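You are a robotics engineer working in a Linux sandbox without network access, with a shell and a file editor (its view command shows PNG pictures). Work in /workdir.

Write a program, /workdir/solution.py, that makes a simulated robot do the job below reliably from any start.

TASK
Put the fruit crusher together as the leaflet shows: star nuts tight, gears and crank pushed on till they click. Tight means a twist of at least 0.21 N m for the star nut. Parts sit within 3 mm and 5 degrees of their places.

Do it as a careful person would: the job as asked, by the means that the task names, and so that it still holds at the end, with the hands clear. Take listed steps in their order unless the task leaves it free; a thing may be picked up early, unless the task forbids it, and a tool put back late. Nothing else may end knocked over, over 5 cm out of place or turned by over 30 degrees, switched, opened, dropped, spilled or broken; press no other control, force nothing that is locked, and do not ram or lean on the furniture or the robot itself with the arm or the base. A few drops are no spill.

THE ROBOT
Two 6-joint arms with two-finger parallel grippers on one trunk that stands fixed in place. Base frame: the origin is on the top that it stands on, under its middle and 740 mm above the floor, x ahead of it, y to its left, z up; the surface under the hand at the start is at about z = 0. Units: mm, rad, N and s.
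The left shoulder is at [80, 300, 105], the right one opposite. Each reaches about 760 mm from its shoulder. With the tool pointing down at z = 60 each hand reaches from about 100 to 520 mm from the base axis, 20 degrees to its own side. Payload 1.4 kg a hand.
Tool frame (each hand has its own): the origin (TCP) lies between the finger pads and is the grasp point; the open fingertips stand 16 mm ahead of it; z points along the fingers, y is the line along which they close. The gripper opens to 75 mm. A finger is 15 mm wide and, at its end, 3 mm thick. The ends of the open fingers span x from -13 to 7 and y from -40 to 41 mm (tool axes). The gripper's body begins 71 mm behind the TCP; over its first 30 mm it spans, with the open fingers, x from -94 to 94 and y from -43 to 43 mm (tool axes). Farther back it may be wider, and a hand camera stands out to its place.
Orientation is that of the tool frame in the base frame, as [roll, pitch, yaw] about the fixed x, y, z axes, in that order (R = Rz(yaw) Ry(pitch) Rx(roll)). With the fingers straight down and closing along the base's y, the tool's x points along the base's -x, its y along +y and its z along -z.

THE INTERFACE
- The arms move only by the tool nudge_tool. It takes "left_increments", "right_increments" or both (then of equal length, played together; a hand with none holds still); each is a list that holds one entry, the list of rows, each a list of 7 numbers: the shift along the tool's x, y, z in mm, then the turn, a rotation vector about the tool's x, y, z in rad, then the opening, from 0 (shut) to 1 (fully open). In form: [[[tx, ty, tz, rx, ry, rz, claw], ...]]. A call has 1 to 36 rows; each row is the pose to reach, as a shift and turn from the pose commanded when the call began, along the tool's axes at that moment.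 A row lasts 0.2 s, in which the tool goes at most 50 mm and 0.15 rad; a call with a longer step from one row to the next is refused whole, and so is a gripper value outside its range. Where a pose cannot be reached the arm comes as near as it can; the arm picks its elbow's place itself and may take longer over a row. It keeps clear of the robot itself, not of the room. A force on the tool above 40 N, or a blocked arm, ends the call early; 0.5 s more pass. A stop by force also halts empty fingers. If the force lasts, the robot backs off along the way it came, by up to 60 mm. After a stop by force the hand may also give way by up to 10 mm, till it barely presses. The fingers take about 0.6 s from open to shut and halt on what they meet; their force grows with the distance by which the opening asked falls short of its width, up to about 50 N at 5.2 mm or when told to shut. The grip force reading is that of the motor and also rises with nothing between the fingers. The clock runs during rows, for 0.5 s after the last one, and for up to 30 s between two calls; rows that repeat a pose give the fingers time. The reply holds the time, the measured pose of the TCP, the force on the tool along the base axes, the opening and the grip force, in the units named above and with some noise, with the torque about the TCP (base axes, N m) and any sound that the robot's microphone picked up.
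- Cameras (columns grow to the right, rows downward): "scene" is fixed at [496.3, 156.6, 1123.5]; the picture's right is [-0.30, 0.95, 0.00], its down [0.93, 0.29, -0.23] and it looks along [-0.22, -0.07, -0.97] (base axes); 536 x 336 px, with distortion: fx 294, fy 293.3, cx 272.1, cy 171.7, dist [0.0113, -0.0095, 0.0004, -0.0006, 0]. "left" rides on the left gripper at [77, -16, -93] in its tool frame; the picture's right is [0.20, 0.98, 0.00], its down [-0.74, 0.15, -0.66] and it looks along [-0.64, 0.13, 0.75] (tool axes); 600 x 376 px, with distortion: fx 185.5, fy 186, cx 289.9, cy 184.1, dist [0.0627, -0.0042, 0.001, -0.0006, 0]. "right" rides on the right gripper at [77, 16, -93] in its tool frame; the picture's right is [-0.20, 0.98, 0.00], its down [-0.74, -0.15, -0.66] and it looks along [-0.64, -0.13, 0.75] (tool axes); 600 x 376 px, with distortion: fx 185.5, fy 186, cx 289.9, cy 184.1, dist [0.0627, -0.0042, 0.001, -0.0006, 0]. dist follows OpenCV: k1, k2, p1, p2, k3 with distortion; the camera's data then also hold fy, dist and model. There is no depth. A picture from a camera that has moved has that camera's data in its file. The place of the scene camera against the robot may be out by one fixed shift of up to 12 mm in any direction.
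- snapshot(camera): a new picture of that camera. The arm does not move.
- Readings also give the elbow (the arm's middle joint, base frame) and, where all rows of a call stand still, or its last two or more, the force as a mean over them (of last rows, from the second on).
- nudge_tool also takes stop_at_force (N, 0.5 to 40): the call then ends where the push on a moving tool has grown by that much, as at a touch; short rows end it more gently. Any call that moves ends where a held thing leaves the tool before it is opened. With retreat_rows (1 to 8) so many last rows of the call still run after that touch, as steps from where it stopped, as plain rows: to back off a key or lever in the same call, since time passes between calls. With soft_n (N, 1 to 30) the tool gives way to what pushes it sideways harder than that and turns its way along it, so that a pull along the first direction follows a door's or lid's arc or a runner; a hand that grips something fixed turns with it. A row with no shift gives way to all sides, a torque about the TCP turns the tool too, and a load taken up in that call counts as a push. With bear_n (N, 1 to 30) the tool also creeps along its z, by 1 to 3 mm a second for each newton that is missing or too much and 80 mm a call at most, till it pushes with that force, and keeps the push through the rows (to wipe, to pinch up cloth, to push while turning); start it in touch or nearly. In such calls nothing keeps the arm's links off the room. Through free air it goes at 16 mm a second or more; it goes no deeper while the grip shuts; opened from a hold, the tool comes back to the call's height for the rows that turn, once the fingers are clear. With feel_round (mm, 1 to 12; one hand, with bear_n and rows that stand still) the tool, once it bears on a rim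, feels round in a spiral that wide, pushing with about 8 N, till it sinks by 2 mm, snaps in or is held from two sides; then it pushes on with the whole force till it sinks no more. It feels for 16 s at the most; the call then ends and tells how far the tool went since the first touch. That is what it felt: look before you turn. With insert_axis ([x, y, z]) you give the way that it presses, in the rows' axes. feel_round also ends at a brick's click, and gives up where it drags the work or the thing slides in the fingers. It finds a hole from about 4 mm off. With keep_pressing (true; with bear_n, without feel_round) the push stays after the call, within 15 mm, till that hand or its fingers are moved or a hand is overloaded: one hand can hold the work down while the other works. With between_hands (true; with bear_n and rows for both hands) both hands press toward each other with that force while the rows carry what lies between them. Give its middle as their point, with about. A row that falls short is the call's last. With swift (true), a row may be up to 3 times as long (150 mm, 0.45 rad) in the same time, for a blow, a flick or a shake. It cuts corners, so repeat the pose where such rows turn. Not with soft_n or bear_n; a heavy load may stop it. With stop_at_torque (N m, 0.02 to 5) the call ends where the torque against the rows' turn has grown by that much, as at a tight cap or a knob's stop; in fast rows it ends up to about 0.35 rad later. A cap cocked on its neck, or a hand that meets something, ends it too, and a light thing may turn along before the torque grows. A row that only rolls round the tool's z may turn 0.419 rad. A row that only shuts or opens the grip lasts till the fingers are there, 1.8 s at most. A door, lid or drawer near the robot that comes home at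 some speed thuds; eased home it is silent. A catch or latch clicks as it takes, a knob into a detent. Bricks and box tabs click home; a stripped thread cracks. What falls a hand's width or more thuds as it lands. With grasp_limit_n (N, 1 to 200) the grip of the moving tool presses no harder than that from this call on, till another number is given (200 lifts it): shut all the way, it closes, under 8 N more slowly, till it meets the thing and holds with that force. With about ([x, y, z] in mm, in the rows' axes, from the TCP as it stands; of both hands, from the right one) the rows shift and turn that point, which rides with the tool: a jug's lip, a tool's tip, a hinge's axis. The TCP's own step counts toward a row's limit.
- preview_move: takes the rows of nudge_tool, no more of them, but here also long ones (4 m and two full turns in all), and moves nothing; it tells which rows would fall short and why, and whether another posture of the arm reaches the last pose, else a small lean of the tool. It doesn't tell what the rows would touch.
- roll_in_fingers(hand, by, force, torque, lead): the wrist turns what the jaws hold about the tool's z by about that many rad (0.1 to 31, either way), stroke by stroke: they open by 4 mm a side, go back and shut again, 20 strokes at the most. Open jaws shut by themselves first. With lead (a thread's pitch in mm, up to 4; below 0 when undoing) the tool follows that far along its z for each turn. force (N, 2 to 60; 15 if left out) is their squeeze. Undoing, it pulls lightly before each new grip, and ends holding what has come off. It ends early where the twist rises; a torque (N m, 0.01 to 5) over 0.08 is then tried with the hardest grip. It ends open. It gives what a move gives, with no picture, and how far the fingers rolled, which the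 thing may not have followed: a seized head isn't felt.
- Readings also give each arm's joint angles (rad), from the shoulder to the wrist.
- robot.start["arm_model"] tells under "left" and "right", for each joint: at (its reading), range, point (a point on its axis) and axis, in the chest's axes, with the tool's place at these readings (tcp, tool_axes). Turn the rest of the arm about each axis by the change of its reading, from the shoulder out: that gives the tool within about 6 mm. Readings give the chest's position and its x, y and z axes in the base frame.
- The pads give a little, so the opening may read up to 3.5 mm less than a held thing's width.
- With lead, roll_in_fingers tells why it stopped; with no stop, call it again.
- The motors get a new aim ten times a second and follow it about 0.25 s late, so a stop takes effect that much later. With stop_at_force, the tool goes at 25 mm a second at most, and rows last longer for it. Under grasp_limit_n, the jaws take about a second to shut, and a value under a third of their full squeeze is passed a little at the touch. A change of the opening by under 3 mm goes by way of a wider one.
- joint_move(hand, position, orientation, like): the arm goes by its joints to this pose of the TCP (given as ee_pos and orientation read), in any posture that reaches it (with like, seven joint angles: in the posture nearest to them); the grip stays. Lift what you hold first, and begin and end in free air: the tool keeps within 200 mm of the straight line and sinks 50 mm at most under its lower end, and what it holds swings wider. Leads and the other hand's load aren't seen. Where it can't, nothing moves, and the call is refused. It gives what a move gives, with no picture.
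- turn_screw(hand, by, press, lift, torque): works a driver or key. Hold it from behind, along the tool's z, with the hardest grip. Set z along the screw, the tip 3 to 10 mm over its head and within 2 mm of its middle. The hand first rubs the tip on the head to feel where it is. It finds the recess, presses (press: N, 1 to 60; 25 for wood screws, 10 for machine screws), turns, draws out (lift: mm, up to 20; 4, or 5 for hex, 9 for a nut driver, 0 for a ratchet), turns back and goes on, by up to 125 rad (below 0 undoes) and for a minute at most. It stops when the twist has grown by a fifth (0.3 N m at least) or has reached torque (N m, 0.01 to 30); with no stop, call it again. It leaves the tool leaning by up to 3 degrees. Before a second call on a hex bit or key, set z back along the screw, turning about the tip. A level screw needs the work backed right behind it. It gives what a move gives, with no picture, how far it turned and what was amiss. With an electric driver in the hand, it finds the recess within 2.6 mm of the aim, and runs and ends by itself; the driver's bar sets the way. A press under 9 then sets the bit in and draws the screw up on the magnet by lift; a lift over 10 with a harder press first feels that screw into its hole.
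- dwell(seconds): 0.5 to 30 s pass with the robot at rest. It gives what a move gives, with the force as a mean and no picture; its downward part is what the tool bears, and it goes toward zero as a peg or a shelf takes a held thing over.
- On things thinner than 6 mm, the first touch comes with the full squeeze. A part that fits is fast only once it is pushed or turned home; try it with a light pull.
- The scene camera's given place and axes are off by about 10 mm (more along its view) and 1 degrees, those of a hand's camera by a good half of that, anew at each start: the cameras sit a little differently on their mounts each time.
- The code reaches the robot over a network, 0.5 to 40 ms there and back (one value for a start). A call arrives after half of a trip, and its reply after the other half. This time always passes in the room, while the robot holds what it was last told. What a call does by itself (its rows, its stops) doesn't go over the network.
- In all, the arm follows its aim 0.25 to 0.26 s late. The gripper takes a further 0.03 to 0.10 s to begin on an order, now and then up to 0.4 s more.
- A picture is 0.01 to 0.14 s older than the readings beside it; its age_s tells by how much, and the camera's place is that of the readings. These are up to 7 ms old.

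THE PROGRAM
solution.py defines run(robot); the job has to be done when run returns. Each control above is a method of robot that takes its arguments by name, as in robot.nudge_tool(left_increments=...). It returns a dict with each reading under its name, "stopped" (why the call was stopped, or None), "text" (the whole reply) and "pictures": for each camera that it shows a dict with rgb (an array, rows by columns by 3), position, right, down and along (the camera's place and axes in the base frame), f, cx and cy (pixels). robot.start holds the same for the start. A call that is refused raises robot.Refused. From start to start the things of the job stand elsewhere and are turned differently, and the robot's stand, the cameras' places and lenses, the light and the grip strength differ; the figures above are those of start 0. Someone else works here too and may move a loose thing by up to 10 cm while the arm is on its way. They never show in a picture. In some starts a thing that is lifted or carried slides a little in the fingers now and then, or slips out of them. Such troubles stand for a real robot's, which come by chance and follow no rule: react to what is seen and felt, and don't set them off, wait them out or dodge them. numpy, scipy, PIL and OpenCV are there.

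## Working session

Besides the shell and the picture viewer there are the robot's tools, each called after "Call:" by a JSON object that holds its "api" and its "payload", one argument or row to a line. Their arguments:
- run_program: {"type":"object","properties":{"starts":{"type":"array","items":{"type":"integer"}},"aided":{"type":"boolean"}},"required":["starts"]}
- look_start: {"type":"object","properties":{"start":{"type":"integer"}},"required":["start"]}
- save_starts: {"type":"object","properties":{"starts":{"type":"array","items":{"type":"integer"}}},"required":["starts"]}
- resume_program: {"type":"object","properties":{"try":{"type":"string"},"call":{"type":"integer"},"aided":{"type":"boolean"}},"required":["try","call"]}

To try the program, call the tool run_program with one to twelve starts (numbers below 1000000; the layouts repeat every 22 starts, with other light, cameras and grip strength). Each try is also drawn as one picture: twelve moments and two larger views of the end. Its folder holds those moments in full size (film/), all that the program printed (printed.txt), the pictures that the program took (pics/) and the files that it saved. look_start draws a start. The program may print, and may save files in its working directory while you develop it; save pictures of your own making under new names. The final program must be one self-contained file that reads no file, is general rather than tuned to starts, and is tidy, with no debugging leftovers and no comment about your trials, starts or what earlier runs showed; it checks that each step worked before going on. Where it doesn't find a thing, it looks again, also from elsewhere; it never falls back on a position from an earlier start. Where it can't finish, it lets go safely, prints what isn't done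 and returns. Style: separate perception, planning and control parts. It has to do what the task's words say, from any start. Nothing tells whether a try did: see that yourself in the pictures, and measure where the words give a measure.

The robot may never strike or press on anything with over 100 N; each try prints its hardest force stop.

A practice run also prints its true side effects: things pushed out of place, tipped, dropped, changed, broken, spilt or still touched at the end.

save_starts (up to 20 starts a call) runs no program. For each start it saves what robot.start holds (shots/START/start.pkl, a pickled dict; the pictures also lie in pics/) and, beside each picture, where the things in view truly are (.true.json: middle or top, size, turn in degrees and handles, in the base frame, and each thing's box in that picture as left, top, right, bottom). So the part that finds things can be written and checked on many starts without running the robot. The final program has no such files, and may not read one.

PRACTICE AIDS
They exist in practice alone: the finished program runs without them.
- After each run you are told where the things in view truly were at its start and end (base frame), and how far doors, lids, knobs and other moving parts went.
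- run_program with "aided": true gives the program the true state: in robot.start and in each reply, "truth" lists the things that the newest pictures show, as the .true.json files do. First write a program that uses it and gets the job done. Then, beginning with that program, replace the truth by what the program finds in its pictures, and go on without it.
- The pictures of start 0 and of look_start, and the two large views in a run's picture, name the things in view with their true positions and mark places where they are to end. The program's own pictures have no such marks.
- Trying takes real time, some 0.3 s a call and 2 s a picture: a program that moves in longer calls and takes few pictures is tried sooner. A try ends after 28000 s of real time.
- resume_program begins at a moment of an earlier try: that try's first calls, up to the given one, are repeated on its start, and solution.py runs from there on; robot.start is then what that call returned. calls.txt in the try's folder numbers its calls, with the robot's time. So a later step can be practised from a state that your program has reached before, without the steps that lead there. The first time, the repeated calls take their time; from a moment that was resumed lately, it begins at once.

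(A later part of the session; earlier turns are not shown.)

View /workdir/out/a.png

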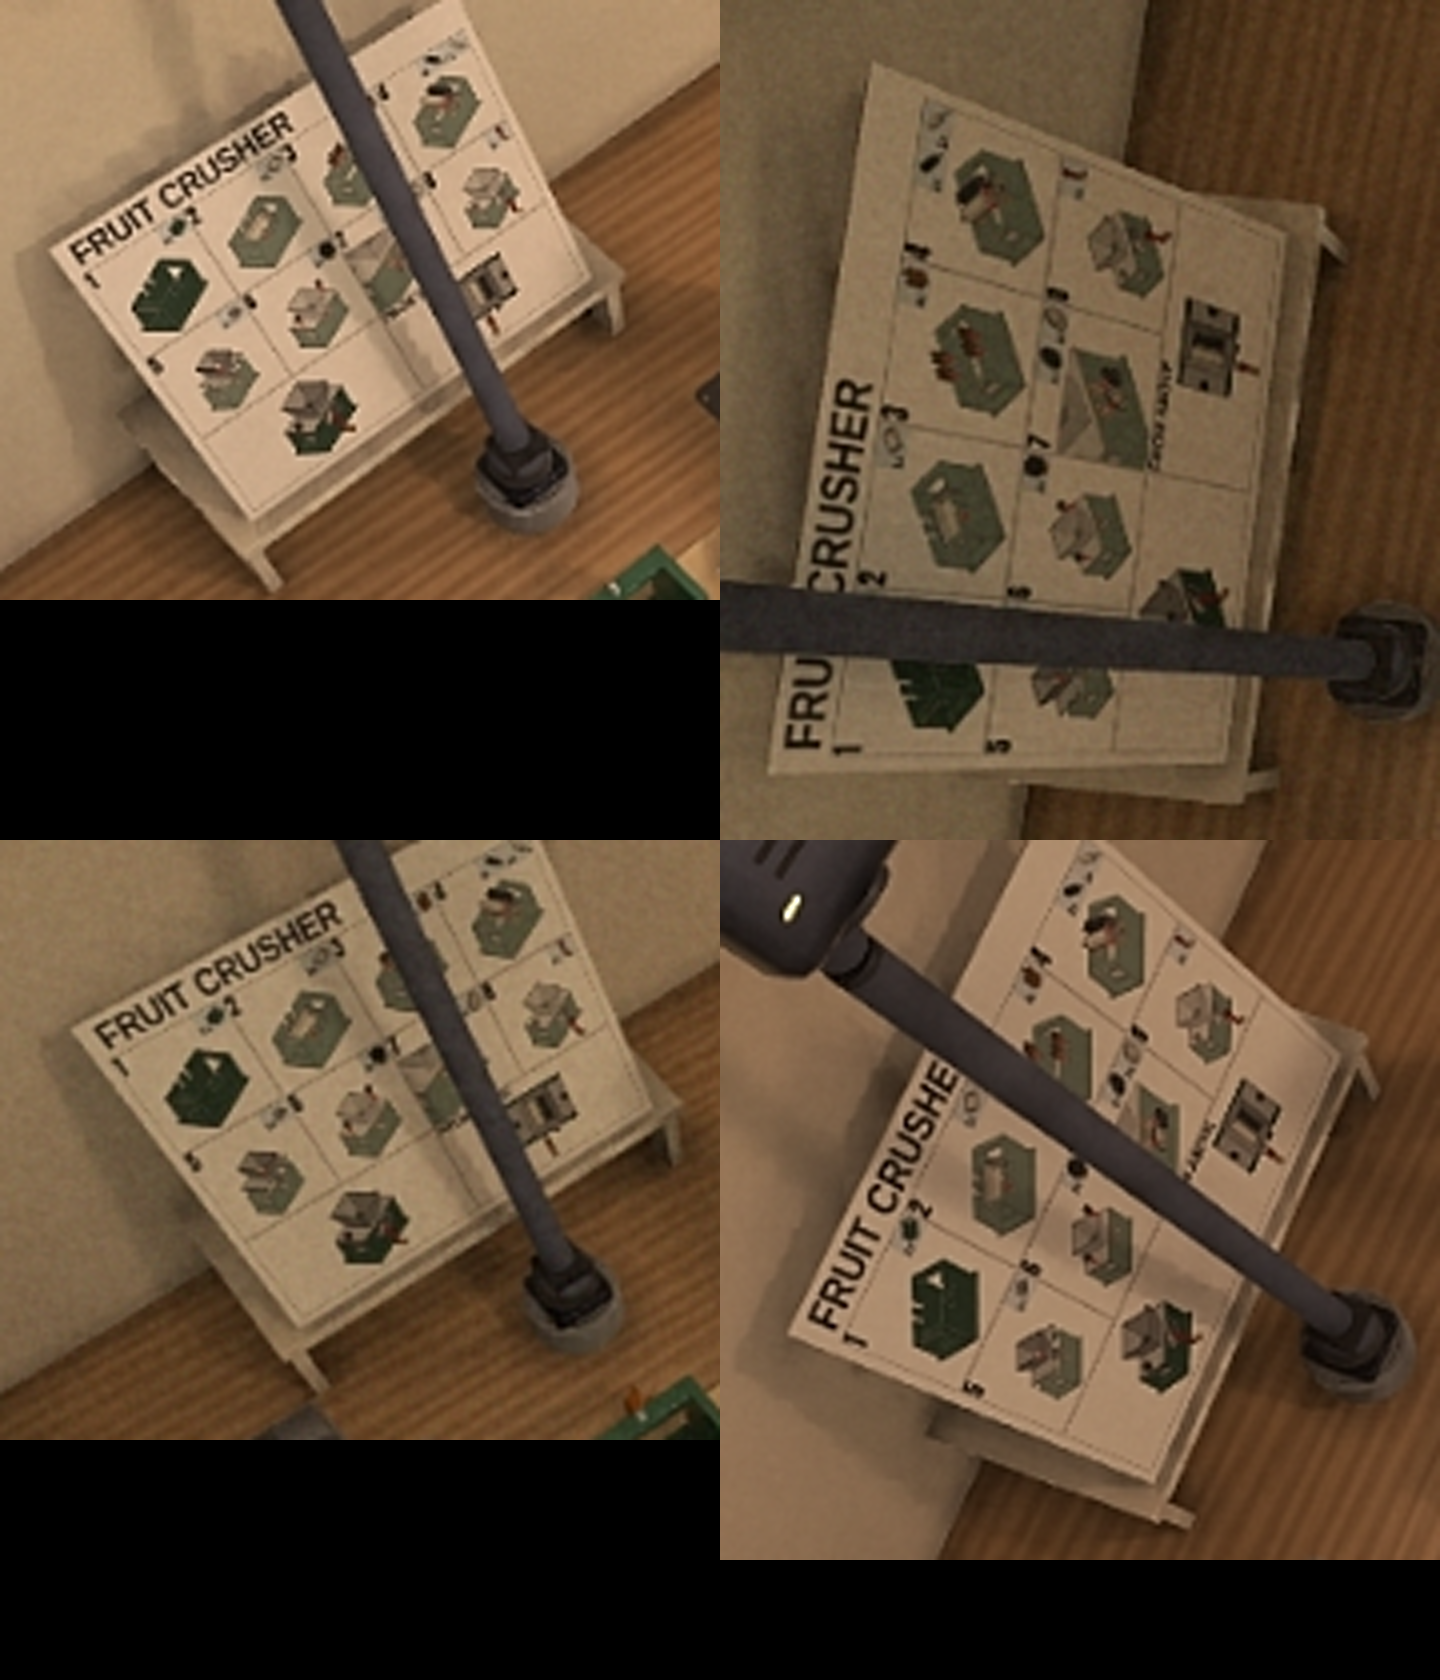

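```bash
cd /workdir; cat > dev/tri.py <<'E'
import pickle, cv2, numpy as np
off={1:-30,4:-30,5:20,6:120}
org={1:(90,0),4:(80,0),5:(40,0),6:(10,30)}
obs={'TL':{1:(50,248),4:(72,186),6:(49,773),5:(68,495)},'BL':{1:(250,521),4:(294,498),6:(506,765),5:(438,652)},'BR':{1:(598,283),4:(662,267),6:(571,233),5:(624,213)},'TR':{1:(455,-5),6:(154,62)}}
for k,o in obs.items():
    A=np.zeros((3,3));b=np.zeros(3);L=[]
    for s,(u,v) in o.items():
        p=pickle.load(open(f'shots/{s}/start.pkl','rb'))['pictures']['scene']
        u=u/4+org[s][0]-.4;v=v/4+org[s][1]-.4
        d=p['right']*(u-p['cx'])/p['f']+p['down']*(v-p['cy'])/p['fy']+p['along'];d/=np.linalg.norm(d)
        c=p['position']-[0,off[s],0]
        P=np.eye(3)-np.outer(d,d);A+=P;b+=P@c;L.append((P,c))
    x=np.linalg.solve(A,b);print(k,x.round(),[np.linalg.norm(P@(x-c)).round() for P,c in L])
E
python3 dev/tri.py
python3 - <<'E'
import pickle,numpy as np
np.set_printoptions(precision=4,suppress=True,linewidth=200)
from scipy.spatial.transform import Rotation as Ro
for s in (0,1,7):
  m=pickle.load(open(f'/workdir/shots/{s}/start.pkl','rb'))['arm_model']
  for h in ('left','right'):
    a=m[h]; pts=np.array(a['point']);ax=np.array(a['axis']);q=a['at'];tcp=np.array(a['tcp']);R=np.array(a['tool_axes']).T
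    # go to zero config
    for j in (6,5,4,3,1,0):
        r=Ro.from_rotvec(-q[j]*ax[j]/np.linalg.norm(ax[j])).as_matrix()
        for k in range(j+1,7):
            pts[k]=pts[j]+r@(pts[k]-pts[j]);ax[k]=r@ax[k]
        tcp=pts[j]+r@(tcp-pts[j]);R=r@R
    print(s,h);print(np.c_[pts,ax]);print(tcp,R)
E
```

```text
TL [-248. -214.  366.] [np.float64(15.0), np.float64(9.0), np.float64(7.0), np.float64(5.0)]
BL [-108. -216.   74.] [np.float64(9.0), np.float64(3.0), np.float64(7.0), np.float64(2.0)]
BR [-132.  244.   35.] [np.float64(16.0), np.float64(19.0), np.float64(11.0), np.float64(6.0)]
TR [-395.  288.  191.] [np.float64(5.0), np.float64(5.0)]
0 left
[[ 60.     300.     -40.9      0.       0.      -1.    ]
 [ 80.001  299.9606   0.      -0.       1.       0.    ]
 [ 80.001  299.9606   0.       0.       0.       0.    ]
 [ 79.9801 299.9614 264.0171  -0.       1.      -0.    ]
 [ 19.9639 299.9764 509.0281  -0.       1.      -0.    ]
 [-19.5257 299.98   583.0035  -1.      -0.       0.    ]
 [ 19.9209 264.6368 583.0099   0.       1.      -0.    ]]
[ 63.9777 133.6854 583.0516] [[ 1.     -0.     -0.    ]
 [ 0.0001  0.     -1.    ]
 [-0.      1.      0.    ]]
0 right
[[  60.     -300.      -40.9       0.        0.        1.    ]
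 [  80.001  -299.9884    0.        0.        1.        0.    ]
 [  80.001  -299.9884    0.        0.        0.        0.    ]
 [  80.02   -299.9882  264.04      0.        1.       -0.    ]
 [  20.0578 -299.953   509.0412    0.        1.       -0.    ]
 [ -19.4258 -300.0009  583.0182    1.       -0.       -0.0001]
 [  20.0654 -264.719   583.0661    0.        1.        0.    ]]
[  64.0886 -133.7347  583.0363] [[ 1.     -0.0002  0.    ]
 [-0.      0.      1.    ]
 [-0.0002 -1.      0.    ]]
1 left
[[ 60.     300.     -40.9      0.       0.      -1.    ]
 [ 80.001  299.985   -0.       0.       1.       0.    ]
 [ 80.001  299.985   -0.       0.       0.       0.    ]
 [ 79.9349 299.9331 264.0605   0.       1.      -0.    ]
 [ 19.9918 299.9806 509.0956   0.       1.      -0.    ]
 [-19.4799 300.0379 583.0312  -1.       0.      -0.0002]
 [ 20.0271 264.7622 583.0618   0.       1.      -0.    ]]
[ 64.0022 133.6891 583.0457] [[ 1.     -0.0002 -0.    ]
 [-0.      0.0001 -1.    ]
 [ 0.0001  1.      0.    ]]
1 right
[[  60.     -300.      -40.9       0.        0.        1.    ]
 [  80.001  -299.9884    0.       -0.0001    1.        0.    ]
 [  80.001  -299.9884    0.        0.        0.        0.    ]
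 [  79.9812 -299.998   264.0411   -0.0001    1.        0.    ]
 [  20.0546 -299.9949  509.1277   -0.0001    1.       -0.    ]
 [ -19.3512 -300.0505  583.146     1.        0.0001   -0.0002]
 [  20.1673 -264.7993  583.0715   -0.0001    1.       -0.0001]]
[  64.0925 -133.7567  583.0859] [[ 1.     -0.0002 -0.0001]
 [ 0.0001 -0.0001  1.    ]
 [-0.0001 -1.     -0.0001]]
7 left
[[ 60.     300.     -40.9      0.       0.      -1.    ]
 [ 80.001  299.9954   0.      -0.0001   1.       0.    ]
 [ 80.001  299.9954   0.       0.       0.       0.    ]
 [ 80.0231 299.9896 264.0128  -0.0001   1.       0.    ]
 [ 20.0125 299.9317 508.9899  -0.0001   1.       0.    ]
 [-19.4736 300.0024 582.9726  -1.      -0.0001   0.    ]
 [ 20.063  264.7751 582.9724   0.       1.       0.    ]]
[ 64.0237 133.7747 582.9865] [[ 1. -0. -0.]
 [ 0. -0. -1.]
 [-0.  1. -0.]]
7 right
[[  60.     -300.      -40.9       0.        0.        1.    ]
 [  80.001  -299.9676    0.        0.0001    1.        0.    ]
 [  80.001  -299.9676    0.        0.        0.        0.    ]
 [  79.9734 -300.0155  263.9819    0.0001    1.       -0.    ]
 [  19.9551 -299.9981  508.978     0.0001    1.       -0.    ]
 [ -19.5206 -300.0137  582.9143    1.       -0.0001   -0.    ]
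 [  19.9729 -264.6398  582.9038    0.0001    1.       -0.    ]]
[  63.983  -133.6856  582.8826] [[ 1.      0.0001  0.0001]
 [-0.0001  0.      1.    ]
 [-0.     -1.     -0.    ]]
```

```bash
cd /workdir; cat > dev/kin.py <<'E'
import math
import numpy as np
from scipy.spatial.transform import Rotation as Rot
SIDE={'left':1.0,'right':-1.0}
LIM=np.array([[-2.583,3.019],[-1.536,2.059],[0.035,3.054],[-1.536,1.536],[0.035,3.107],[-2.059,2.059]])
FORE=math.hypot(60,245); FORE_A=math.atan2(60,245)
def rv(v): return Rot.from_rotvec(v).as_matrix()
def Rz(a): return rv([0,0,a])
def Ry(a): return rv([0,a,0])
def Rx(a): return rv([a,0,0])
def pose(R,p):
    T=np.eye(4);T[:3,:3]=R;T[:3,3]=p;return T
def fk(hand,q):
    s=SIDE[hand]
    R=Rz(-s*q[0]);p=np.array([60,300*s,105.])+R@[20,0,0]
    R=R@Ry(q[1]);p=p+R@[0,0,264]
    R=R@Ry(q[2]);p=p+R@[-60,0,245]
    R=R@Ry(q[3]);p=p+R@[0,0,74]
    R=R@Rx(-s*(q[4]-math.pi/2))@Rz(-s*q[5])
    return pose(R,p+R@[44,0,166.3])
def ik(hand,T):
    s=SIDE[hand];R=T[:3,:3]
    w=T[:3,3]-R@[44,0,166.3]-[60,300*s,105.]
    a=math.atan2(w[1],w[0]);Rl=Rz(-a)@R
    z=Rl[:,2];pitch=math.atan2(z[0],z[2])
    if pitch<-1.0: pitch+=2*math.pi
    M=Ry(-pitch)@Rl
    b=math.atan2(-M[1,2],M[2,2]);M=Rx(-b)@M
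    c=math.atan2(M[1,0],M[0,0])
    r=math.hypot(w[0],w[1])-20-74*math.sin(pitch);h=w[2]-74*math.cos(pitch)
    d=math.hypot(r,h);ce=(d*d-264**2-FORE**2)/(2*264*FORE)
    if abs(ce)>1: return None
    e=math.acos(ce)
    q2=math.atan2(r,h)-math.atan2(FORE*math.sin(e),264+FORE*math.cos(e));q3=e+FORE_A
    return np.array([-s*a,q2,q3,pitch-q2-q3,math.pi/2-s*b,-s*c])
def margin(hand,T):
    q=ik(hand,T)
    if q is None: return -9
    return min((q-LIM[:,0]).min(),(LIM[:,1]-q).min())
def tool_R(z,x):
    z=np.array(z,float);z/=np.linalg.norm(z);x=np.array(x,float);x=x-z*(x@z);x/=np.linalg.norm(x)
    return np.c_[x,np.cross(z,x),z]
E
python3 - <<'E'
import sys;sys.path.insert(0,'/workdir/dev')
from kin import *
import pickle
np.set_printoptions(precision=4,suppress=True,linewidth=200)
m=pickle.load(open(f'/workdir/shots/0/start.pkl','rb'))['arm_model']
for h in SIDE:
    q=np.array(m[h]['at'])[[0,1,3,4,5,6]]
    T=fk(h,q);print(T,m[h]['tcp'],m[h]['tool_axes'],ik(h,T),q)
    for _ in range(3):
        q=np.array([.5,.3,1.5,1.,1.2,.7])+np.random.randn(6)*.2;print(ik(h,fk(h,q))-q)
# leaflet views
n=np.array([.9,0,.43]);up=np.array([-.43,0,.9])
for h,ys in (('left',(200,110)),('right',(-170,-90))):
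  for y in ys:
    for v in (60,160,260):
        P=np.array([-110,y,70])+up*v
        best=[]
        for yaw in np.arange(-1.2,1.21,.2):
          for pit in np.arange(-.6,1.0,.2):
            z=Rz(yaw)@Ry(-pit)@(-n)
            for roll in (0,1.57,-1.57):
              R=tool_R(z,[0,0,-1.])@Rz(roll)
              T=pose(R,P+n*70)
              mg=margin(h,T)
              if mg>.05: best.append((abs(yaw)+abs(pit),yaw,pit,roll,ik(h,T)))
        best.sort(key=lambda b:b[0]);print(h,y,v,best[:1])
E
```

```text
[[ -0.9998  -0.005   -0.0187 396.2085]
 [ -0.0049   1.      -0.0063 295.658 ]
 [  0.0188  -0.0062  -0.9998 112.9328]
 [  0.       0.       0.       1.    ]] [396.2, 295.7, 8.0] [[-0.9998, -0.0049, 0.0188], [-0.005, 1.0, -0.0062], [-0.0187, -0.0063, -0.9998]] [0.008  0.4407 1.3362 1.3833 1.5643 0.0129] [0.008  0.4407 1.3362 1.3834 1.5643 0.0129]
[-0. -0.  0.  0.  0. -0.]
[-0. -0.  0.  0.  0. -0.]
[ 0.  0. -0.  0.  0.  0.]
[[  -0.9995   -0.0002   -0.032   397.0051]
 [  -0.0005    1.        0.0091 -294.8661]
 [   0.032     0.0091   -0.9994  119.1486]
 [   0.        0.        0.        1.    ]] [397.0, -294.9, 14.2] [[-0.9995, -0.0004, 0.0321], [-0.0001, 1.0, 0.0091], [-0.0321, 0.0091, -0.9994]] [0.0094 0.459  1.2875 1.427  1.5614 0.0089] [0.0094 0.459  1.2875 1.427  1.5614 0.0089]
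[ 0.  0. -0.  0.  0.  0.]
[ 0.  0. -0.  0.  0.  0.]
[ 0. -0.  0. -0. -0.  0.]
left 200 60 [(np.float64(3.3306690738754696e-16), np.float64(-2.220446049250313e-16), np.float64(1.1102230246251565e-16), 0, array([ 1.5879, -0.7121,  2.3855,  1.4323,  0.446 , -1.531 ]))]
left 200 160 [(np.float64(3.3306690738754696e-16), np.float64(-2.220446049250313e-16), np.float64(1.1102230246251565e-16), 0, array([ 1.9913, -0.7633,  2.0964,  1.1015,  0.6029, -0.7671]))]
left 200 260 [(np.float64(3.3306690738754696e-16), np.float64(-2.220446049250313e-16), np.float64(1.1102230246251565e-16), 0, array([ 2.2908, -0.5644,  1.6838,  1.0783,  0.8253, -0.4568]))]
left 110 60 [(np.float64(3.3306690738754696e-16), np.float64(-2.220446049250313e-16), np.float64(1.1102230246251565e-16), 0, array([ 1.5798, -0.3203,  2.1951,  1.2479,  0.4458, -1.5499]))]
left 110 160 [(np.float64(3.3306690738754696e-16), np.float64(-2.220446049250313e-16), np.float64(1.1102230246251565e-16), 0, array([ 1.8019, -0.3822,  1.9026,  1.1741,  0.4985, -1.0711]))]
left 110 260 [(np.float64(3.3306690738754696e-16), np.float64(-2.220446049250313e-16), np.float64(1.1102230246251565e-16), 0, array([ 2.0033, -0.2627,  1.4797,  1.2045,  0.6108, -0.7512]))]
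right -170 60 [(np.float64(3.3306690738754696e-16), np.float64(-2.220446049250313e-16), np.float64(1.1102230246251565e-16), 0, array([ 1.584 , -0.5766,  2.3354,  1.3552,  0.4459, -1.5402]))]
right -170 160 [(np.float64(3.3306690738754696e-16), np.float64(-2.220446049250313e-16), np.float64(1.1102230246251565e-16), 0, array([ 1.9021, -0.6333,  2.0415,  1.1356,  0.5486, -0.8974]))]
right -170 260 [(np.float64(3.3306690738754696e-16), np.float64(-2.220446049250313e-16), np.float64(1.1102230246251565e-16), 0, array([ 2.1644, -0.4709,  1.6287,  1.1199,  0.7258, -0.5685]))]
right -90 60 [(np.float64(3.3306690738754696e-16), np.float64(-2.220446049250313e-16), np.float64(1.1102230246251565e-16), 0, array([ 1.579 , -0.2392,  2.1375,  1.2262,  0.4458, -1.5519]))]
right -90 160 [(np.float64(3.3306690738754696e-16), np.float64(-2.220446049250313e-16), np.float64(1.1102230246251565e-16), 0, array([ 1.7806, -0.301 ,  1.8464,  1.1851,  0.4896, -1.112 ]))]
right -90 260 [(np.float64(3.3306690738754696e-16), np.float64(-2.220446049250313e-16), np.float64(1.1102230246251565e-16), 0, array([ 1.9665, -0.1887,  1.4171,  1.2344,  0.587 , -0.8012]))]
```

```bash
cd /workdir; cat > dev/ex1.py <<'E'
import pickle, os
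LOG=[]
def show(r,h):
    print(r['clock'],r['stopped'],r[h+'_ee_pos'],r[h+'_orientation'],r[h+'_wrist_force'],r[h+'_joint angles'],list(r.get('pictures',{})))
def jm(robot,h,T):
    try:
        r=robot.joint_move(hand=h,position=T[:3,3].tolist(),orientation=Rot.from_matrix(T[:3,:3]).as_euler('xyz').tolist())
        print('goal',T[:3,3].round(1),Rot.from_matrix(T[:3,:3]).as_euler('xyz').round(3));show(r,h);return r
    except robot.Refused as e:
        print('refused',e)
def run(robot):
    print(os.getcwd(),[a for a in dir(robot) if not a.startswith('_')])
    r=robot.nudge_tool(left_increments=[[[0,0,-20*(i+1),0,0,0,1] for i in range(8)]],right_increments=[[[0,0,-20*(i+1),0,0,0,1] for i in range(8)]])
    print(r['text']);print(r.keys(),list(r['pictures']))
    n=np.array([.9,0,.43]);up=np.array([-.43,0,.9])
    for h,views in (('left',[(215,300,0),(215,200,0),(140,200,0),(140,300,0),(110,300,.5),(110,200,.5),(130,130,0)]),('right',[(-150,300,0),(-150,200,0),(-90,200,-.4),(-90,300,-.4),(-120,130,0)])):
        s=SIDE[h]
        jm(robot,h,pose(tool_R([0,-s*.3,-1],[-1,s,0]),[200,s*150,350]))
        for y,v,yaw in views:
            P=np.array([-110,y,70])+up*v
            T=pose(tool_R(Rz(yaw)@-n,[0,0,-1.]),P+n*50)
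            print(ik(h,T))
            if jm(robot,h,T):
                r=robot.snapshot(camera=h);LOG.append(r)
        LOG.append(robot.snapshot(camera='scene'))
    print(r['text'])
    pickle.dump(LOG,open('log.pkl','wb'))
E
cat dev/kin.py dev/ex1.py > solution.py
```

```text
(no output)
```

Call:
{"api": "run_program", "payload": {
  "starts": [0],
  "aided": true
}}

```text
start 0: the program ran to its end; ended at 17 s after 29 calls; force stops 0; side effects: none; picture: runs/003_start0/film.png
truly, at the start (base frame, mm): pulp dish middle [250.0, -140.0, 30.0], turned 90.0 degrees; bearing middle [347.0, -113.0, 29.0], turned -69.0 degrees; bearing middle [429.0, -25.0, 29.0], turned 135.0 degrees; bearing middle [450.0, -72.0, 29.0], turned -53.0 degrees; bearing middle [434.0, 63.0, 29.0], turned 134.0 degrees; long-shafted roller middle [214.0, 209.0, 32.0], turned 0.0 degrees; short-shafted roller middle [299.0, 199.0, 32.0], turned 0.0 degrees; hopper middle [249.0, -334.0, 46.0], turned -36.0 degrees; white gear middle [502.0, 171.0, 19.0], turned -136.0 degrees; black gear middle [336.0, 445.0, 22.0], turned -80.0 degrees; crank middle [459.0, 420.0, 38.0], turned -35.0 degrees; star nut middle [211.0, 461.0, 12.0], turned 122.0 degrees; star nut middle [437.0, 123.0, 24.0], turned 35.0 degrees; crusher board middle [330.0, 20.0, 13.0], turned 90.0 degrees; crusher frame middle [290.0, 10.0, 70.0], turned 90.0 degrees; pink straining cloth middle [399.0, 729.0, 13.0], its own corners [[316.0, 848.0, 1.0], [301.0, 629.0, 2.0], [470.0, 603.0, 2.0], [475.0, 837.0, 1.0]], 37% lying open
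truly, at the end (base frame, mm): pulp dish middle [250.0, -140.0, 30.0], turned 90.0 degrees; bearing middle [347.0, -113.0, 29.0], turned -69.0 degrees; bearing middle [429.0, -25.0, 29.0], turned 135.0 degrees; bearing middle [450.0, -72.0, 29.0], turned -53.0 degrees; bearing middle [434.0, 63.0, 29.0], turned 134.0 degrees; long-shafted roller middle [214.0, 209.0, 32.0], turned 0.0 degrees; short-shafted roller middle [299.0, 199.0, 32.0], turned 0.0 degrees; hopper middle [249.0, -334.0, 46.0], turned -36.0 degrees; white gear middle [502.0, 171.0, 19.0], turned -136.0 degrees; black gear middle [336.0, 445.0, 22.0], turned -80.0 degrees; crank middle [459.0, 420.0, 38.0], turned -35.0 degrees; star nut middle [211.0, 461.0, 12.0], turned 122.0 degrees; star nut middle [437.0, 123.0, 24.0], turned 35.0 degrees; fruit crusher leaflet middle [-194.0, 85.0, 233.0], turned 91.0 degrees
89672598  0.98100461  0.63137629 -0.71205899]
goal [-151.   140.   271.5] [3.142 1.125 0.   ]
5.5 None [-150.7, 140.6, 269.1] [-3.131, 1.117, 0.014] [-3.4, 4.3, -5.6] [2.037, -0.49, 0.0, 1.904, 0.981, 0.641, -0.707] []
[ 2.22585704 -0.27565056  1.4019204   1.10959671  0.7734041  -0.5113769 ]
goal [-194.   140.   361.5] [3.142 1.125 0.   ]
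6.6 None [-193.0, 139.9, 360.3] [3.131, 1.127, -0.016] [1.5, 2.1, -7.8] [2.222, -0.279, 0.0, 1.41, 1.108, 0.766, -0.522] []
[ 2.40053577 -0.37628876  1.52534764  0.87896738  1.35368859 -0.10558644]
goal [-194.   110.   361.5] [3.142 1.125 0.5  ]
7.6 None [-193.9, 108.9, 361.7] [3.139, 1.116, 0.494] [-0.5, -2.8, 5.2] [2.396, -0.365, 0.0, 1.508, 0.897, 1.351, -0.112] []
[ 2.21729236 -0.63975697  2.04108473  0.65234     1.19021169 -0.19233819]
goal [-151.   110.   271.5] [3.142 1.125 0.5  ]
8.7 None [-154.3, 108.0, 289.9] [3.105, 1.182, 0.465] [-3.0, -1.2, 7.7] [2.218, -0.644, 0.0, 2.012, 0.625, 1.183, -0.183] []
[ 1.85584754 -0.50643106  2.12672674  0.98932283  0.52386277 -0.9738057 ]
goal [-120.9  130.   208.5] [3.142 1.125 0.   ]
9.8 None [-120.9, 128.3, 211.2] [3.11, 1.124, -0.024] [-1.4, 1.7, 0.8] [1.857, -0.51, 0.0, 2.121, 0.984, 0.531, -0.97] []
refused it found no way there; nothing moved
[ 2.25727627 -0.30617939  1.42634825  1.09656164  0.79831334 -0.48430488]
goal [-194.  -150.   361.5] [3.142 1.125 0.   ]
12.2 None [-191.6, -149.7, 360.4] [3.119, 1.117, -0.035] [-0.5, 1.1, 1.9] [2.251, -0.307, 0.0, 1.426, 1.108, 0.805, -0.478] []
[ 2.06031397 -0.52582929  1.91919767  0.97081932  0.64958142 -0.68030774]
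goal [-151.  -150.   271.5] [3.142 1.125 0.   ]
13.3 None [-151.4, -149.2, 273.8] [-3.136, 1.119, 0.004] [-1.7, 1.6, 4.9] [2.065, -0.518, 0.0, 1.902, 0.981, 0.658, -0.681] []
[ 2.08724734 -0.54232456  1.98867102  0.66645239  0.98941586 -0.31936996]
goal [-151.   -90.   271.5] [ 3.142  1.125 -0.4  ]
14.2 None [-150.9, -92.5, 271.7] [3.11, 1.124, -0.416] [0.7, 0.2, 1.5] [2.08, -0.539, 0.0, 1.983, 0.681, 0.967, -0.321] []
[ 2.26850486 -0.30658715  1.47476793  0.89521289  1.14711058 -0.21718139]
goal [-194.   -90.   361.5] [ 3.142  1.125 -0.4  ]
15.3 None [-192.9, -89.5, 360.9] [-3.135, 1.129, -0.391] [2.2, -1.2, -6.9] [2.262, -0.312, 0.0, 1.487, 0.887, 1.138, -0.223] []
[ 1.84079035 -0.46256809  2.101218    0.99377769  0.51637311 -1.00009014]
goal [-120.9 -120.   208.5] [3.142 1.125 0.   ]
16.6 None [-121.6, -117.7, 210.5] [-3.124, 1.114, 0.015] [-0.3, 2.6, 4.3] [1.848, -0.454, 0.0, 2.084, 0.998, 0.532, -1.0] []
taken
```

```bash
cd /workdir; ls -R runs/003_start0 | head -80; head -60 runs/003_start0/printed.txt; cat runs/003_start0/calls.txt
```

```text
runs/003_start0:
calls.txt
film
film.png
log.pkl
pics
printed.txt
solution.py

runs/003_start0/film:
00_0s.png
01_0s.png
02_6s.png
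03_6s.png
04_10s.png
05_10s.png
06_15s.png
07_15s.png
08_17s.png
09_17s.png
10_17s.png
11_17s.png

runs/003_start0/pics:
000_left.json
000_left.png
000_right.json
000_right.png
000_scene.json
000_scene.png
004_left.json
004_left.png
006_left.json
006_left.png
009_left.json
009_left.png
011_left.json
011_left.png
013_left.json
013_left.png
015_left.json
015_left.png
017_left.json
017_left.png
018_scene.json
018_scene.png
021_right.json
021_right.png
023_right.json
023_right.png
025_right.json
025_right.png
028_right.json
028_right.png
030_right.json
030_right.png
031_scene.json
031_scene.png
/workdir/runs/003_start0 ['Refused', 'start']
clock: 1.0
left_ee_pos: [396.1, 296.0, 150.5]
left_orientation: [-3.135, -0.009, -3.137]
left_wrist_force: [-0.5, -0.4, -0.5]
left_ft_torque: [0.0, 0.0, 0.04]
left_finger_gap: 75.0
left_grip_force: 0.0
left_joint angles: [0.007, 0.447, 0.0, 1.175, 1.527, 1.564, 0.012]
left_elbow: [194.0, 299.0, 343.0]
left hand out of reach, approached as far as the arm can: row 2 (row 2: joint 4 at its end (1 is at the shoulder); short by 4.0 mm and 0.0 rad)
right_ee_pos: [396.5, -294.6, 146.8]
right_orientation: [3.133, -0.021, -3.14]
right_wrist_force: [-6.1, -0.7, -3.1]
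right_ft_torque: [-0.01, -0.06, -0.02]
right_finger_gap: 75.0
right_grip_force: 0.0
right_joint angles: [0.01, 0.461, 0.0, 1.171, 1.531, 1.56, 0.009]
right_elbow: [197.0, -299.0, 341.0]
right hand out of reach, approached as far as the arm can: row 2 (row 2: joint 4 at its end (1 is at the shoulder); short by 16.0 mm and 0.0 rad)
left joints allow a turn about the tool's z of: [2.094, -2.094]
right joints allow a turn about the tool's z of: [2.094, -2.094]
chest position: [-0.0, -0.2, 105.0]
chest axes: [[1.0, 0.0, 0.0], [0.0, 1.0, 0.0], [0.0, 0.0, 1.0]]
dict_keys(['stopped', 'text', 'clock', 'left_ee_pos', 'left_orientation', 'left_wrist_force', 'left_ft_torque', 'left_finger_gap', 'left_grip_force', 'left_joint angles', 'left_elbow', 'left hand out of reach, approached as far as the arm can', 'right_ee_pos', 'right_orientation', 'right_wrist_force', 'right_ft_torque', 'right_finger_gap', 'right_grip_force', 'right_joint angles', 'right_elbow', 'right hand out of reach, approached as far as the arm can', "left joints allow a turn about the tool's z of", "right joints allow a turn about the tool's z of", 'chest position', 'chest axes', 'truth', 'pictures']) []
refused it found no way there; nothing moved
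[ 2.53657182 -0.47467794  1.54473905  1.026986    1.03187366 -0.2897315 ]
goal [-194.   215.   361.5] [3.142 1.125 0.   ]
3.4 None [-193.8, 213.6, 356.4] [-3.114, 1.108, 0.033] [0.7, 0.1, -3.8] [2.532, -0.469, 0.0, 1.552, 1.033, 1.035, -0.286] []
[ 2.32537211 -0.75660864  2.03417294  0.90228255  0.8534538  -0.42992474]
goal [-151.   215.   271.5] [3.142 1.125 0.   ]
4.5 None [-151.1, 215.4, 273.4] [-3.127, 1.119, 0.013] [-2.2, -0.8, 5.5] [2.33, -0.747, 0.0, 2.019, 0.915, 0.859, -0.428] []
[ 2.03402038 -0.48808262  1.89672598  0.98100461  0.63137629 -0.71205899]
goal [-151.   140.   271.5] [3.142 1.125 0.   ]
5.5 None [-150.7, 140.6, 269.1] [-3.131, 1.117, 0.014] [-3.4, 4.3, -5.6] [2.037, -0.49, 0.0, 1.904, 0.981, 0.641, -0.707] []
[ 2.22585704 -0.27565056  1.4019204   1.10959671  0.7734041  -0.5113769 ]
goal [-194.   140.   361.5] [3.142 1.125 0.   ]
6.6 None [-193.0, 139.9, 360.3] [3.131, 1.127, -0.016] [1.5, 2.1, -7.8] [2.222, -0.279, 0.0, 1.41, 1.108, 0.766, -0.522] []
[ 2.40053577 -0.37628876  1.52534764  0.87896738  1.35368859 -0.10558644]
goal [-194.   110.   361.5] [3.142 1.125 0.5  ]
7.6 None [-193.9, 108.9, 361.7] [3.139, 1.116, 0.494] [-0.5, -2.8, 5.2] [2.396, -0.365, 0.0, 1.508, 0.897, 1.351, -0.112] []
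[ 2.21729236 -0.63975697  2.04108473  0.65234     1.19021169 -0.19233819]
goal [-151.   110.   271.5] [3.142 1.125 0.5  ]
8.7 None [-154.3, 108.0, 289.9] [3.105, 1.182, 0.465] [-3.0, -1.2, 7.7] [2.218, -0.644, 0.0, 2.012, 0.625, 1.183, -0.183] []
[ 1.85584754 -0.50643106  2.12672674  0.98932283  0.52386277 -0.9738057 ]
goal [-120.9  130.   208.5] [3.142 1.125 0.   ]
9.8 None [-120.9, 128.3, 211.2] [3.11, 1.124, -0.024] [-1.4, 1.7, 0.8] [1.857, -0.51, 0.0, 2.121, 0.984, 0.531, -0.97] []
refused it found no way there; nothing moved
[ 2.25727627 -0.30617939  1.42634825  1.09656164  0.79831334 -0.48430488]
goal [-194.  -150.   361.5] [3.142 1.125 0.   ]
12.2 None [-191.6, -149.7, 360.4] [3.119, 1.117, -0.035] [-0.5, 1.1, 1.9] [2.251, -0.307, 0.0, 1.426, 1.108, 0.805, -0.478] []
[ 2.06031397 -0.52582929  1.91919767  0.97081932  0.64958142 -0.68030774]
goal [-151.  -150.   271.5] [3.142 1.125 0.   ]
13.3 None [-151.4, -149.2, 273.8] [-3.136, 1.119, 0.004] [-1.7, 1.6, 4.9] [2.065, -0.518, 0.0, 1.902, 0.981, 0.658, -0.681] []
[ 2.08724734 -0.54232456  1.98867102  0.66645239  0.98941586 -0.31936996]
goal [-151.   -90.   271.5] [ 3.142  1.125 -0.4  ]
14.2 None [-150.9, -92.5, 271.7] [3.11, 1.124, -0.416] [0.7, 0.2, 1.5] [2.08, -0.539, 0.0, 1.983, 0.681, 0.967, -0.321] []
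[ 2.26850486 -0.30658715  1.47476793  0.89521289  1.14711058 -0.21718139]
goal [-194.   -90.   361.5] [ 3.142  1.125 -0.4  ]
15.3 None [-192.9, -89.5, 360.9] [-3.135, 1.129, -0.391] [2.2, -1.2, -6.9] [2.262, -0.312, 0.0, 1.487, 0.887, 1.138, -0.223] []
1 1.0 s nudge_tool
2 3.4 s joint_move
3 3.4 s snapshot
4 4.5 s joint_move
5 4.5 s snapshot
6 5.5 s joint_move
7 5.5 s snapshot
8 6.6 s joint_move
9 6.7 s snapshot
10 7.6 s joint_move
11 7.6 s snapshot
12 8.7 s joint_move
13 8.8 s snapshot
14 9.8 s joint_move
15 9.8 s snapshot
16 9.9 s snapshot
17 12.2 s joint_move
18 12.2 s snapshot
19 13.3 s joint_move
20 13.3 s snapshot
21 14.2 s joint_move
22 14.2 s snapshot
23 15.3 s joint_move
24 15.4 s snapshot
25 16.6 s joint_move
26 16.6 s snapshot
27 16.6 s snapshot
```

View /workdir/runs/003_start0/film.png

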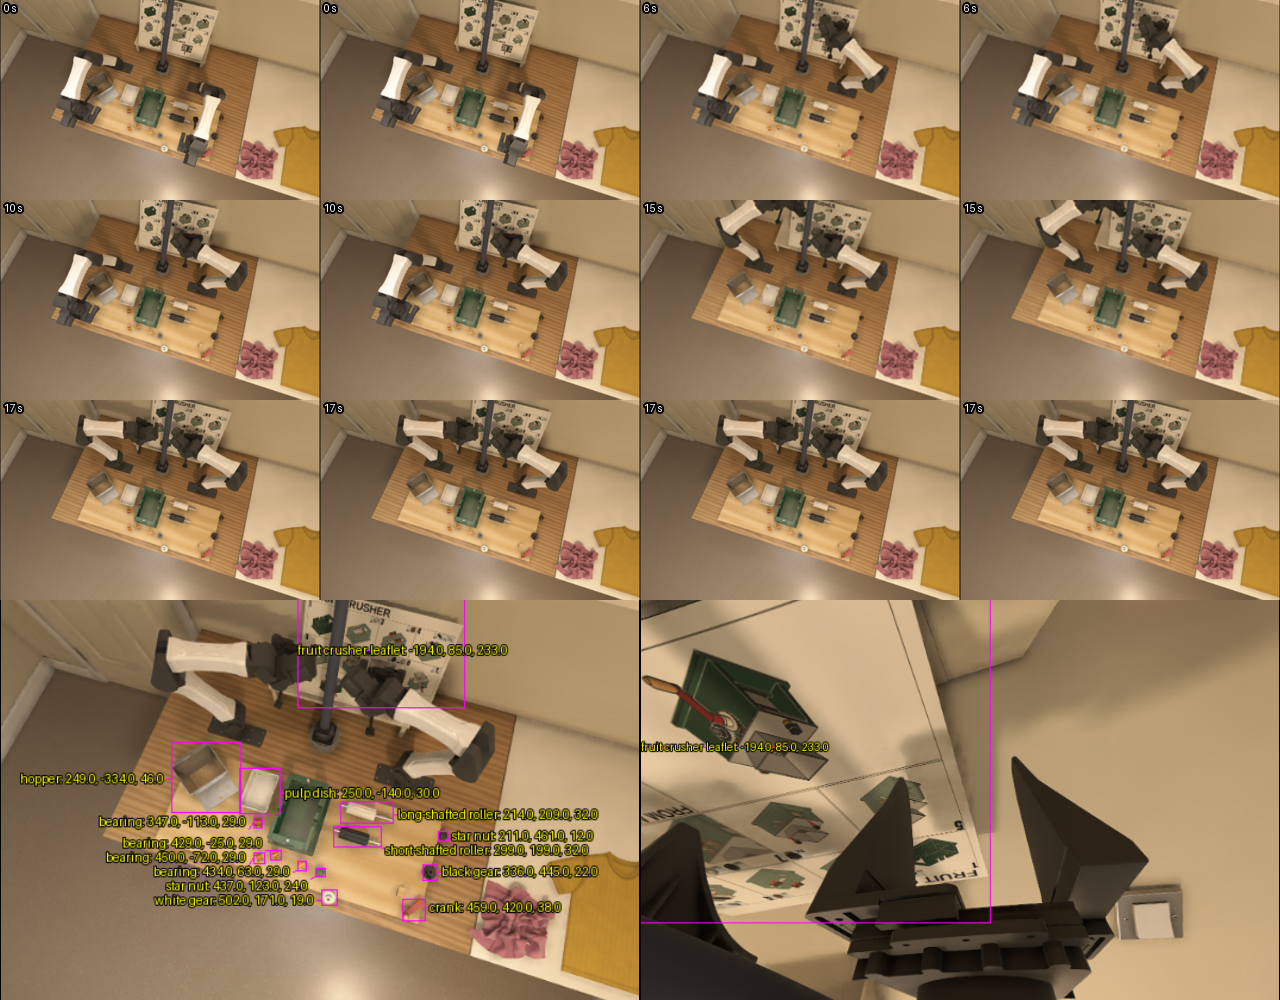

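```bash
cd /workdir; cat > dev/leaf.py <<'E'
import pickle, cv2, numpy as np
L=pickle.load(open('runs/003_start0/log.pkl','rb'))
for r in L:
    for t in r['truth']:
        if 'leaf' in t['name']: T=t
print(T)
def proj(p,X):
    d=X-p['position'];z=d@p['along'];x=d@p['right']/z;y=d@p['down']/z
    k1,k2,p1,p2,_=p['dist'];r2=x*x+y*y;f=1+k1*r2+k2*r2*r2
    u=(x*f+2*p1*x*y+p2*(r2+2*x*x))*p['f']+p['cx'];v=(y*f+p1*(r2+2*y*y)+2*p2*x*y)*p['fy']+p['cy']
    bad=(z<=0)|(r2>5);u[bad]=-1
    return u.astype(np.float32),v.astype(np.float32)
up=np.array([-.42,0,.907]);c=np.array([-194,85,233.])
S=3.2
a,b=np.meshgrid(np.arange(-250,250,1/S),np.arange(190,-190,-1/S))
X=c+a[...,None]*np.array([0,1.,0])+b[...,None]*up
i=0
for r in L:
    for cam,p in r['pictures'].items():
        if cam=='scene': continue
        u,v=proj(p,X)
        cv2.imwrite(f'out/leaf{i}.png',cv2.remap(p['rgb'][:,:,::-1].copy(),u,v,cv2.INTER_CUBIC));i+=1
ims=[cv2.resize(cv2.imread(f'out/leaf{k}.png'),None,fx=.3,fy=.3,interpolation=cv2.INTER_AREA) for k in range(12)]
cv2.imwrite('out/a.png',np.vstack([np.hstack(ims[k*4:k*4+4]) for k in range(3)]))
E
python3 dev/leaf.py
```

```text
{'name': 'fruit crusher leaflet', 'centre': [-194.0, 85.0, 233.0], 'size': [420.0, 193.0, 265.0], 'yaw': 91.0, 'tilt': 0, 'foot_top_z': [100.0, 365.0]}
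```

View /workdir/out/a.png

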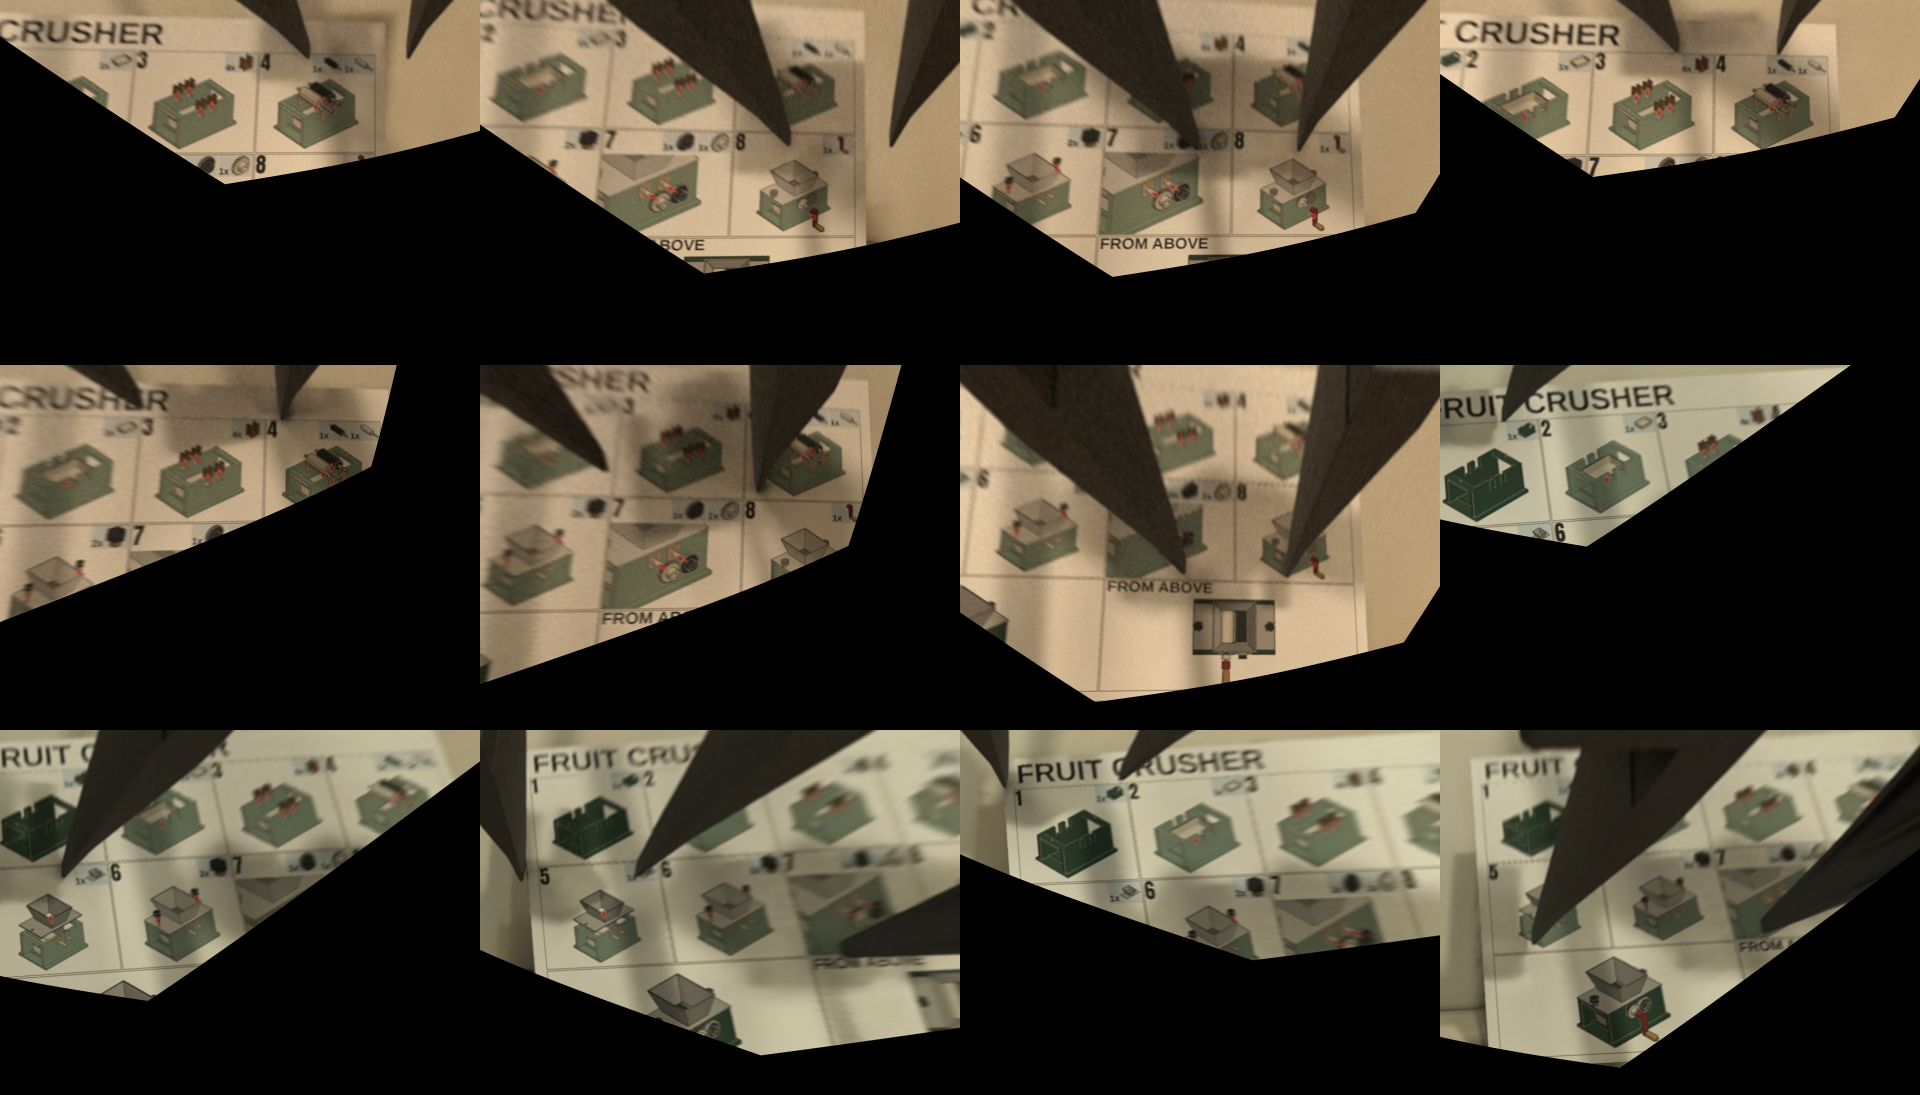

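```bash
cd /workdir; python3 - <<'E'
import cv2,numpy as np
def crop(k,x0,y0,x1,y1):
    im=cv2.imread(f'out/leaf{k}.png')
    ox=(k%4)*480;oy=(k//4)*365
    c=im[int((y0-oy)/.3):int((y1-oy)/.3),int(max(0,x0-ox)/.3):int((x1-ox)/.3)].astype(np.float32)
    c=c/np.percentile(c.reshape(-1,3),92,axis=0)
    c=(np.clip(c,0,1)**.7*255).astype(np.uint8)
    c=cv2.addWeighted(c,1.8,cv2.GaussianBlur(c,(0,0),3),-.8,0)
    return cv2.resize(c,(600,520),interpolation=cv2.INTER_CUBIC)
a=[crop(7,1440,425,1550,525),crop(7,1545,415,1670,525),crop(0,135,50,260,155),crop(0,255,50,380,155),crop(8,0,865,115,975),crop(8,110,860,240,970)]
cv2.imwrite('out/a.png',np.vstack([np.hstack(a[:3]),np.hstack(a[3:])]))
a=[crop(2,1095,130,1225,240),crop(5,600,500,740,615),crop(1,735,130,860,240),crop(6,1175,590,1295,690),crop(11,1560,950,1685,1055),crop(3,1712,55,1832,155)]
cv2.imwrite('out/b.png',np.vstack([np.hstack(a[:3]),np.hstack(a[3:])]))
E
```

```text
(no output)
```

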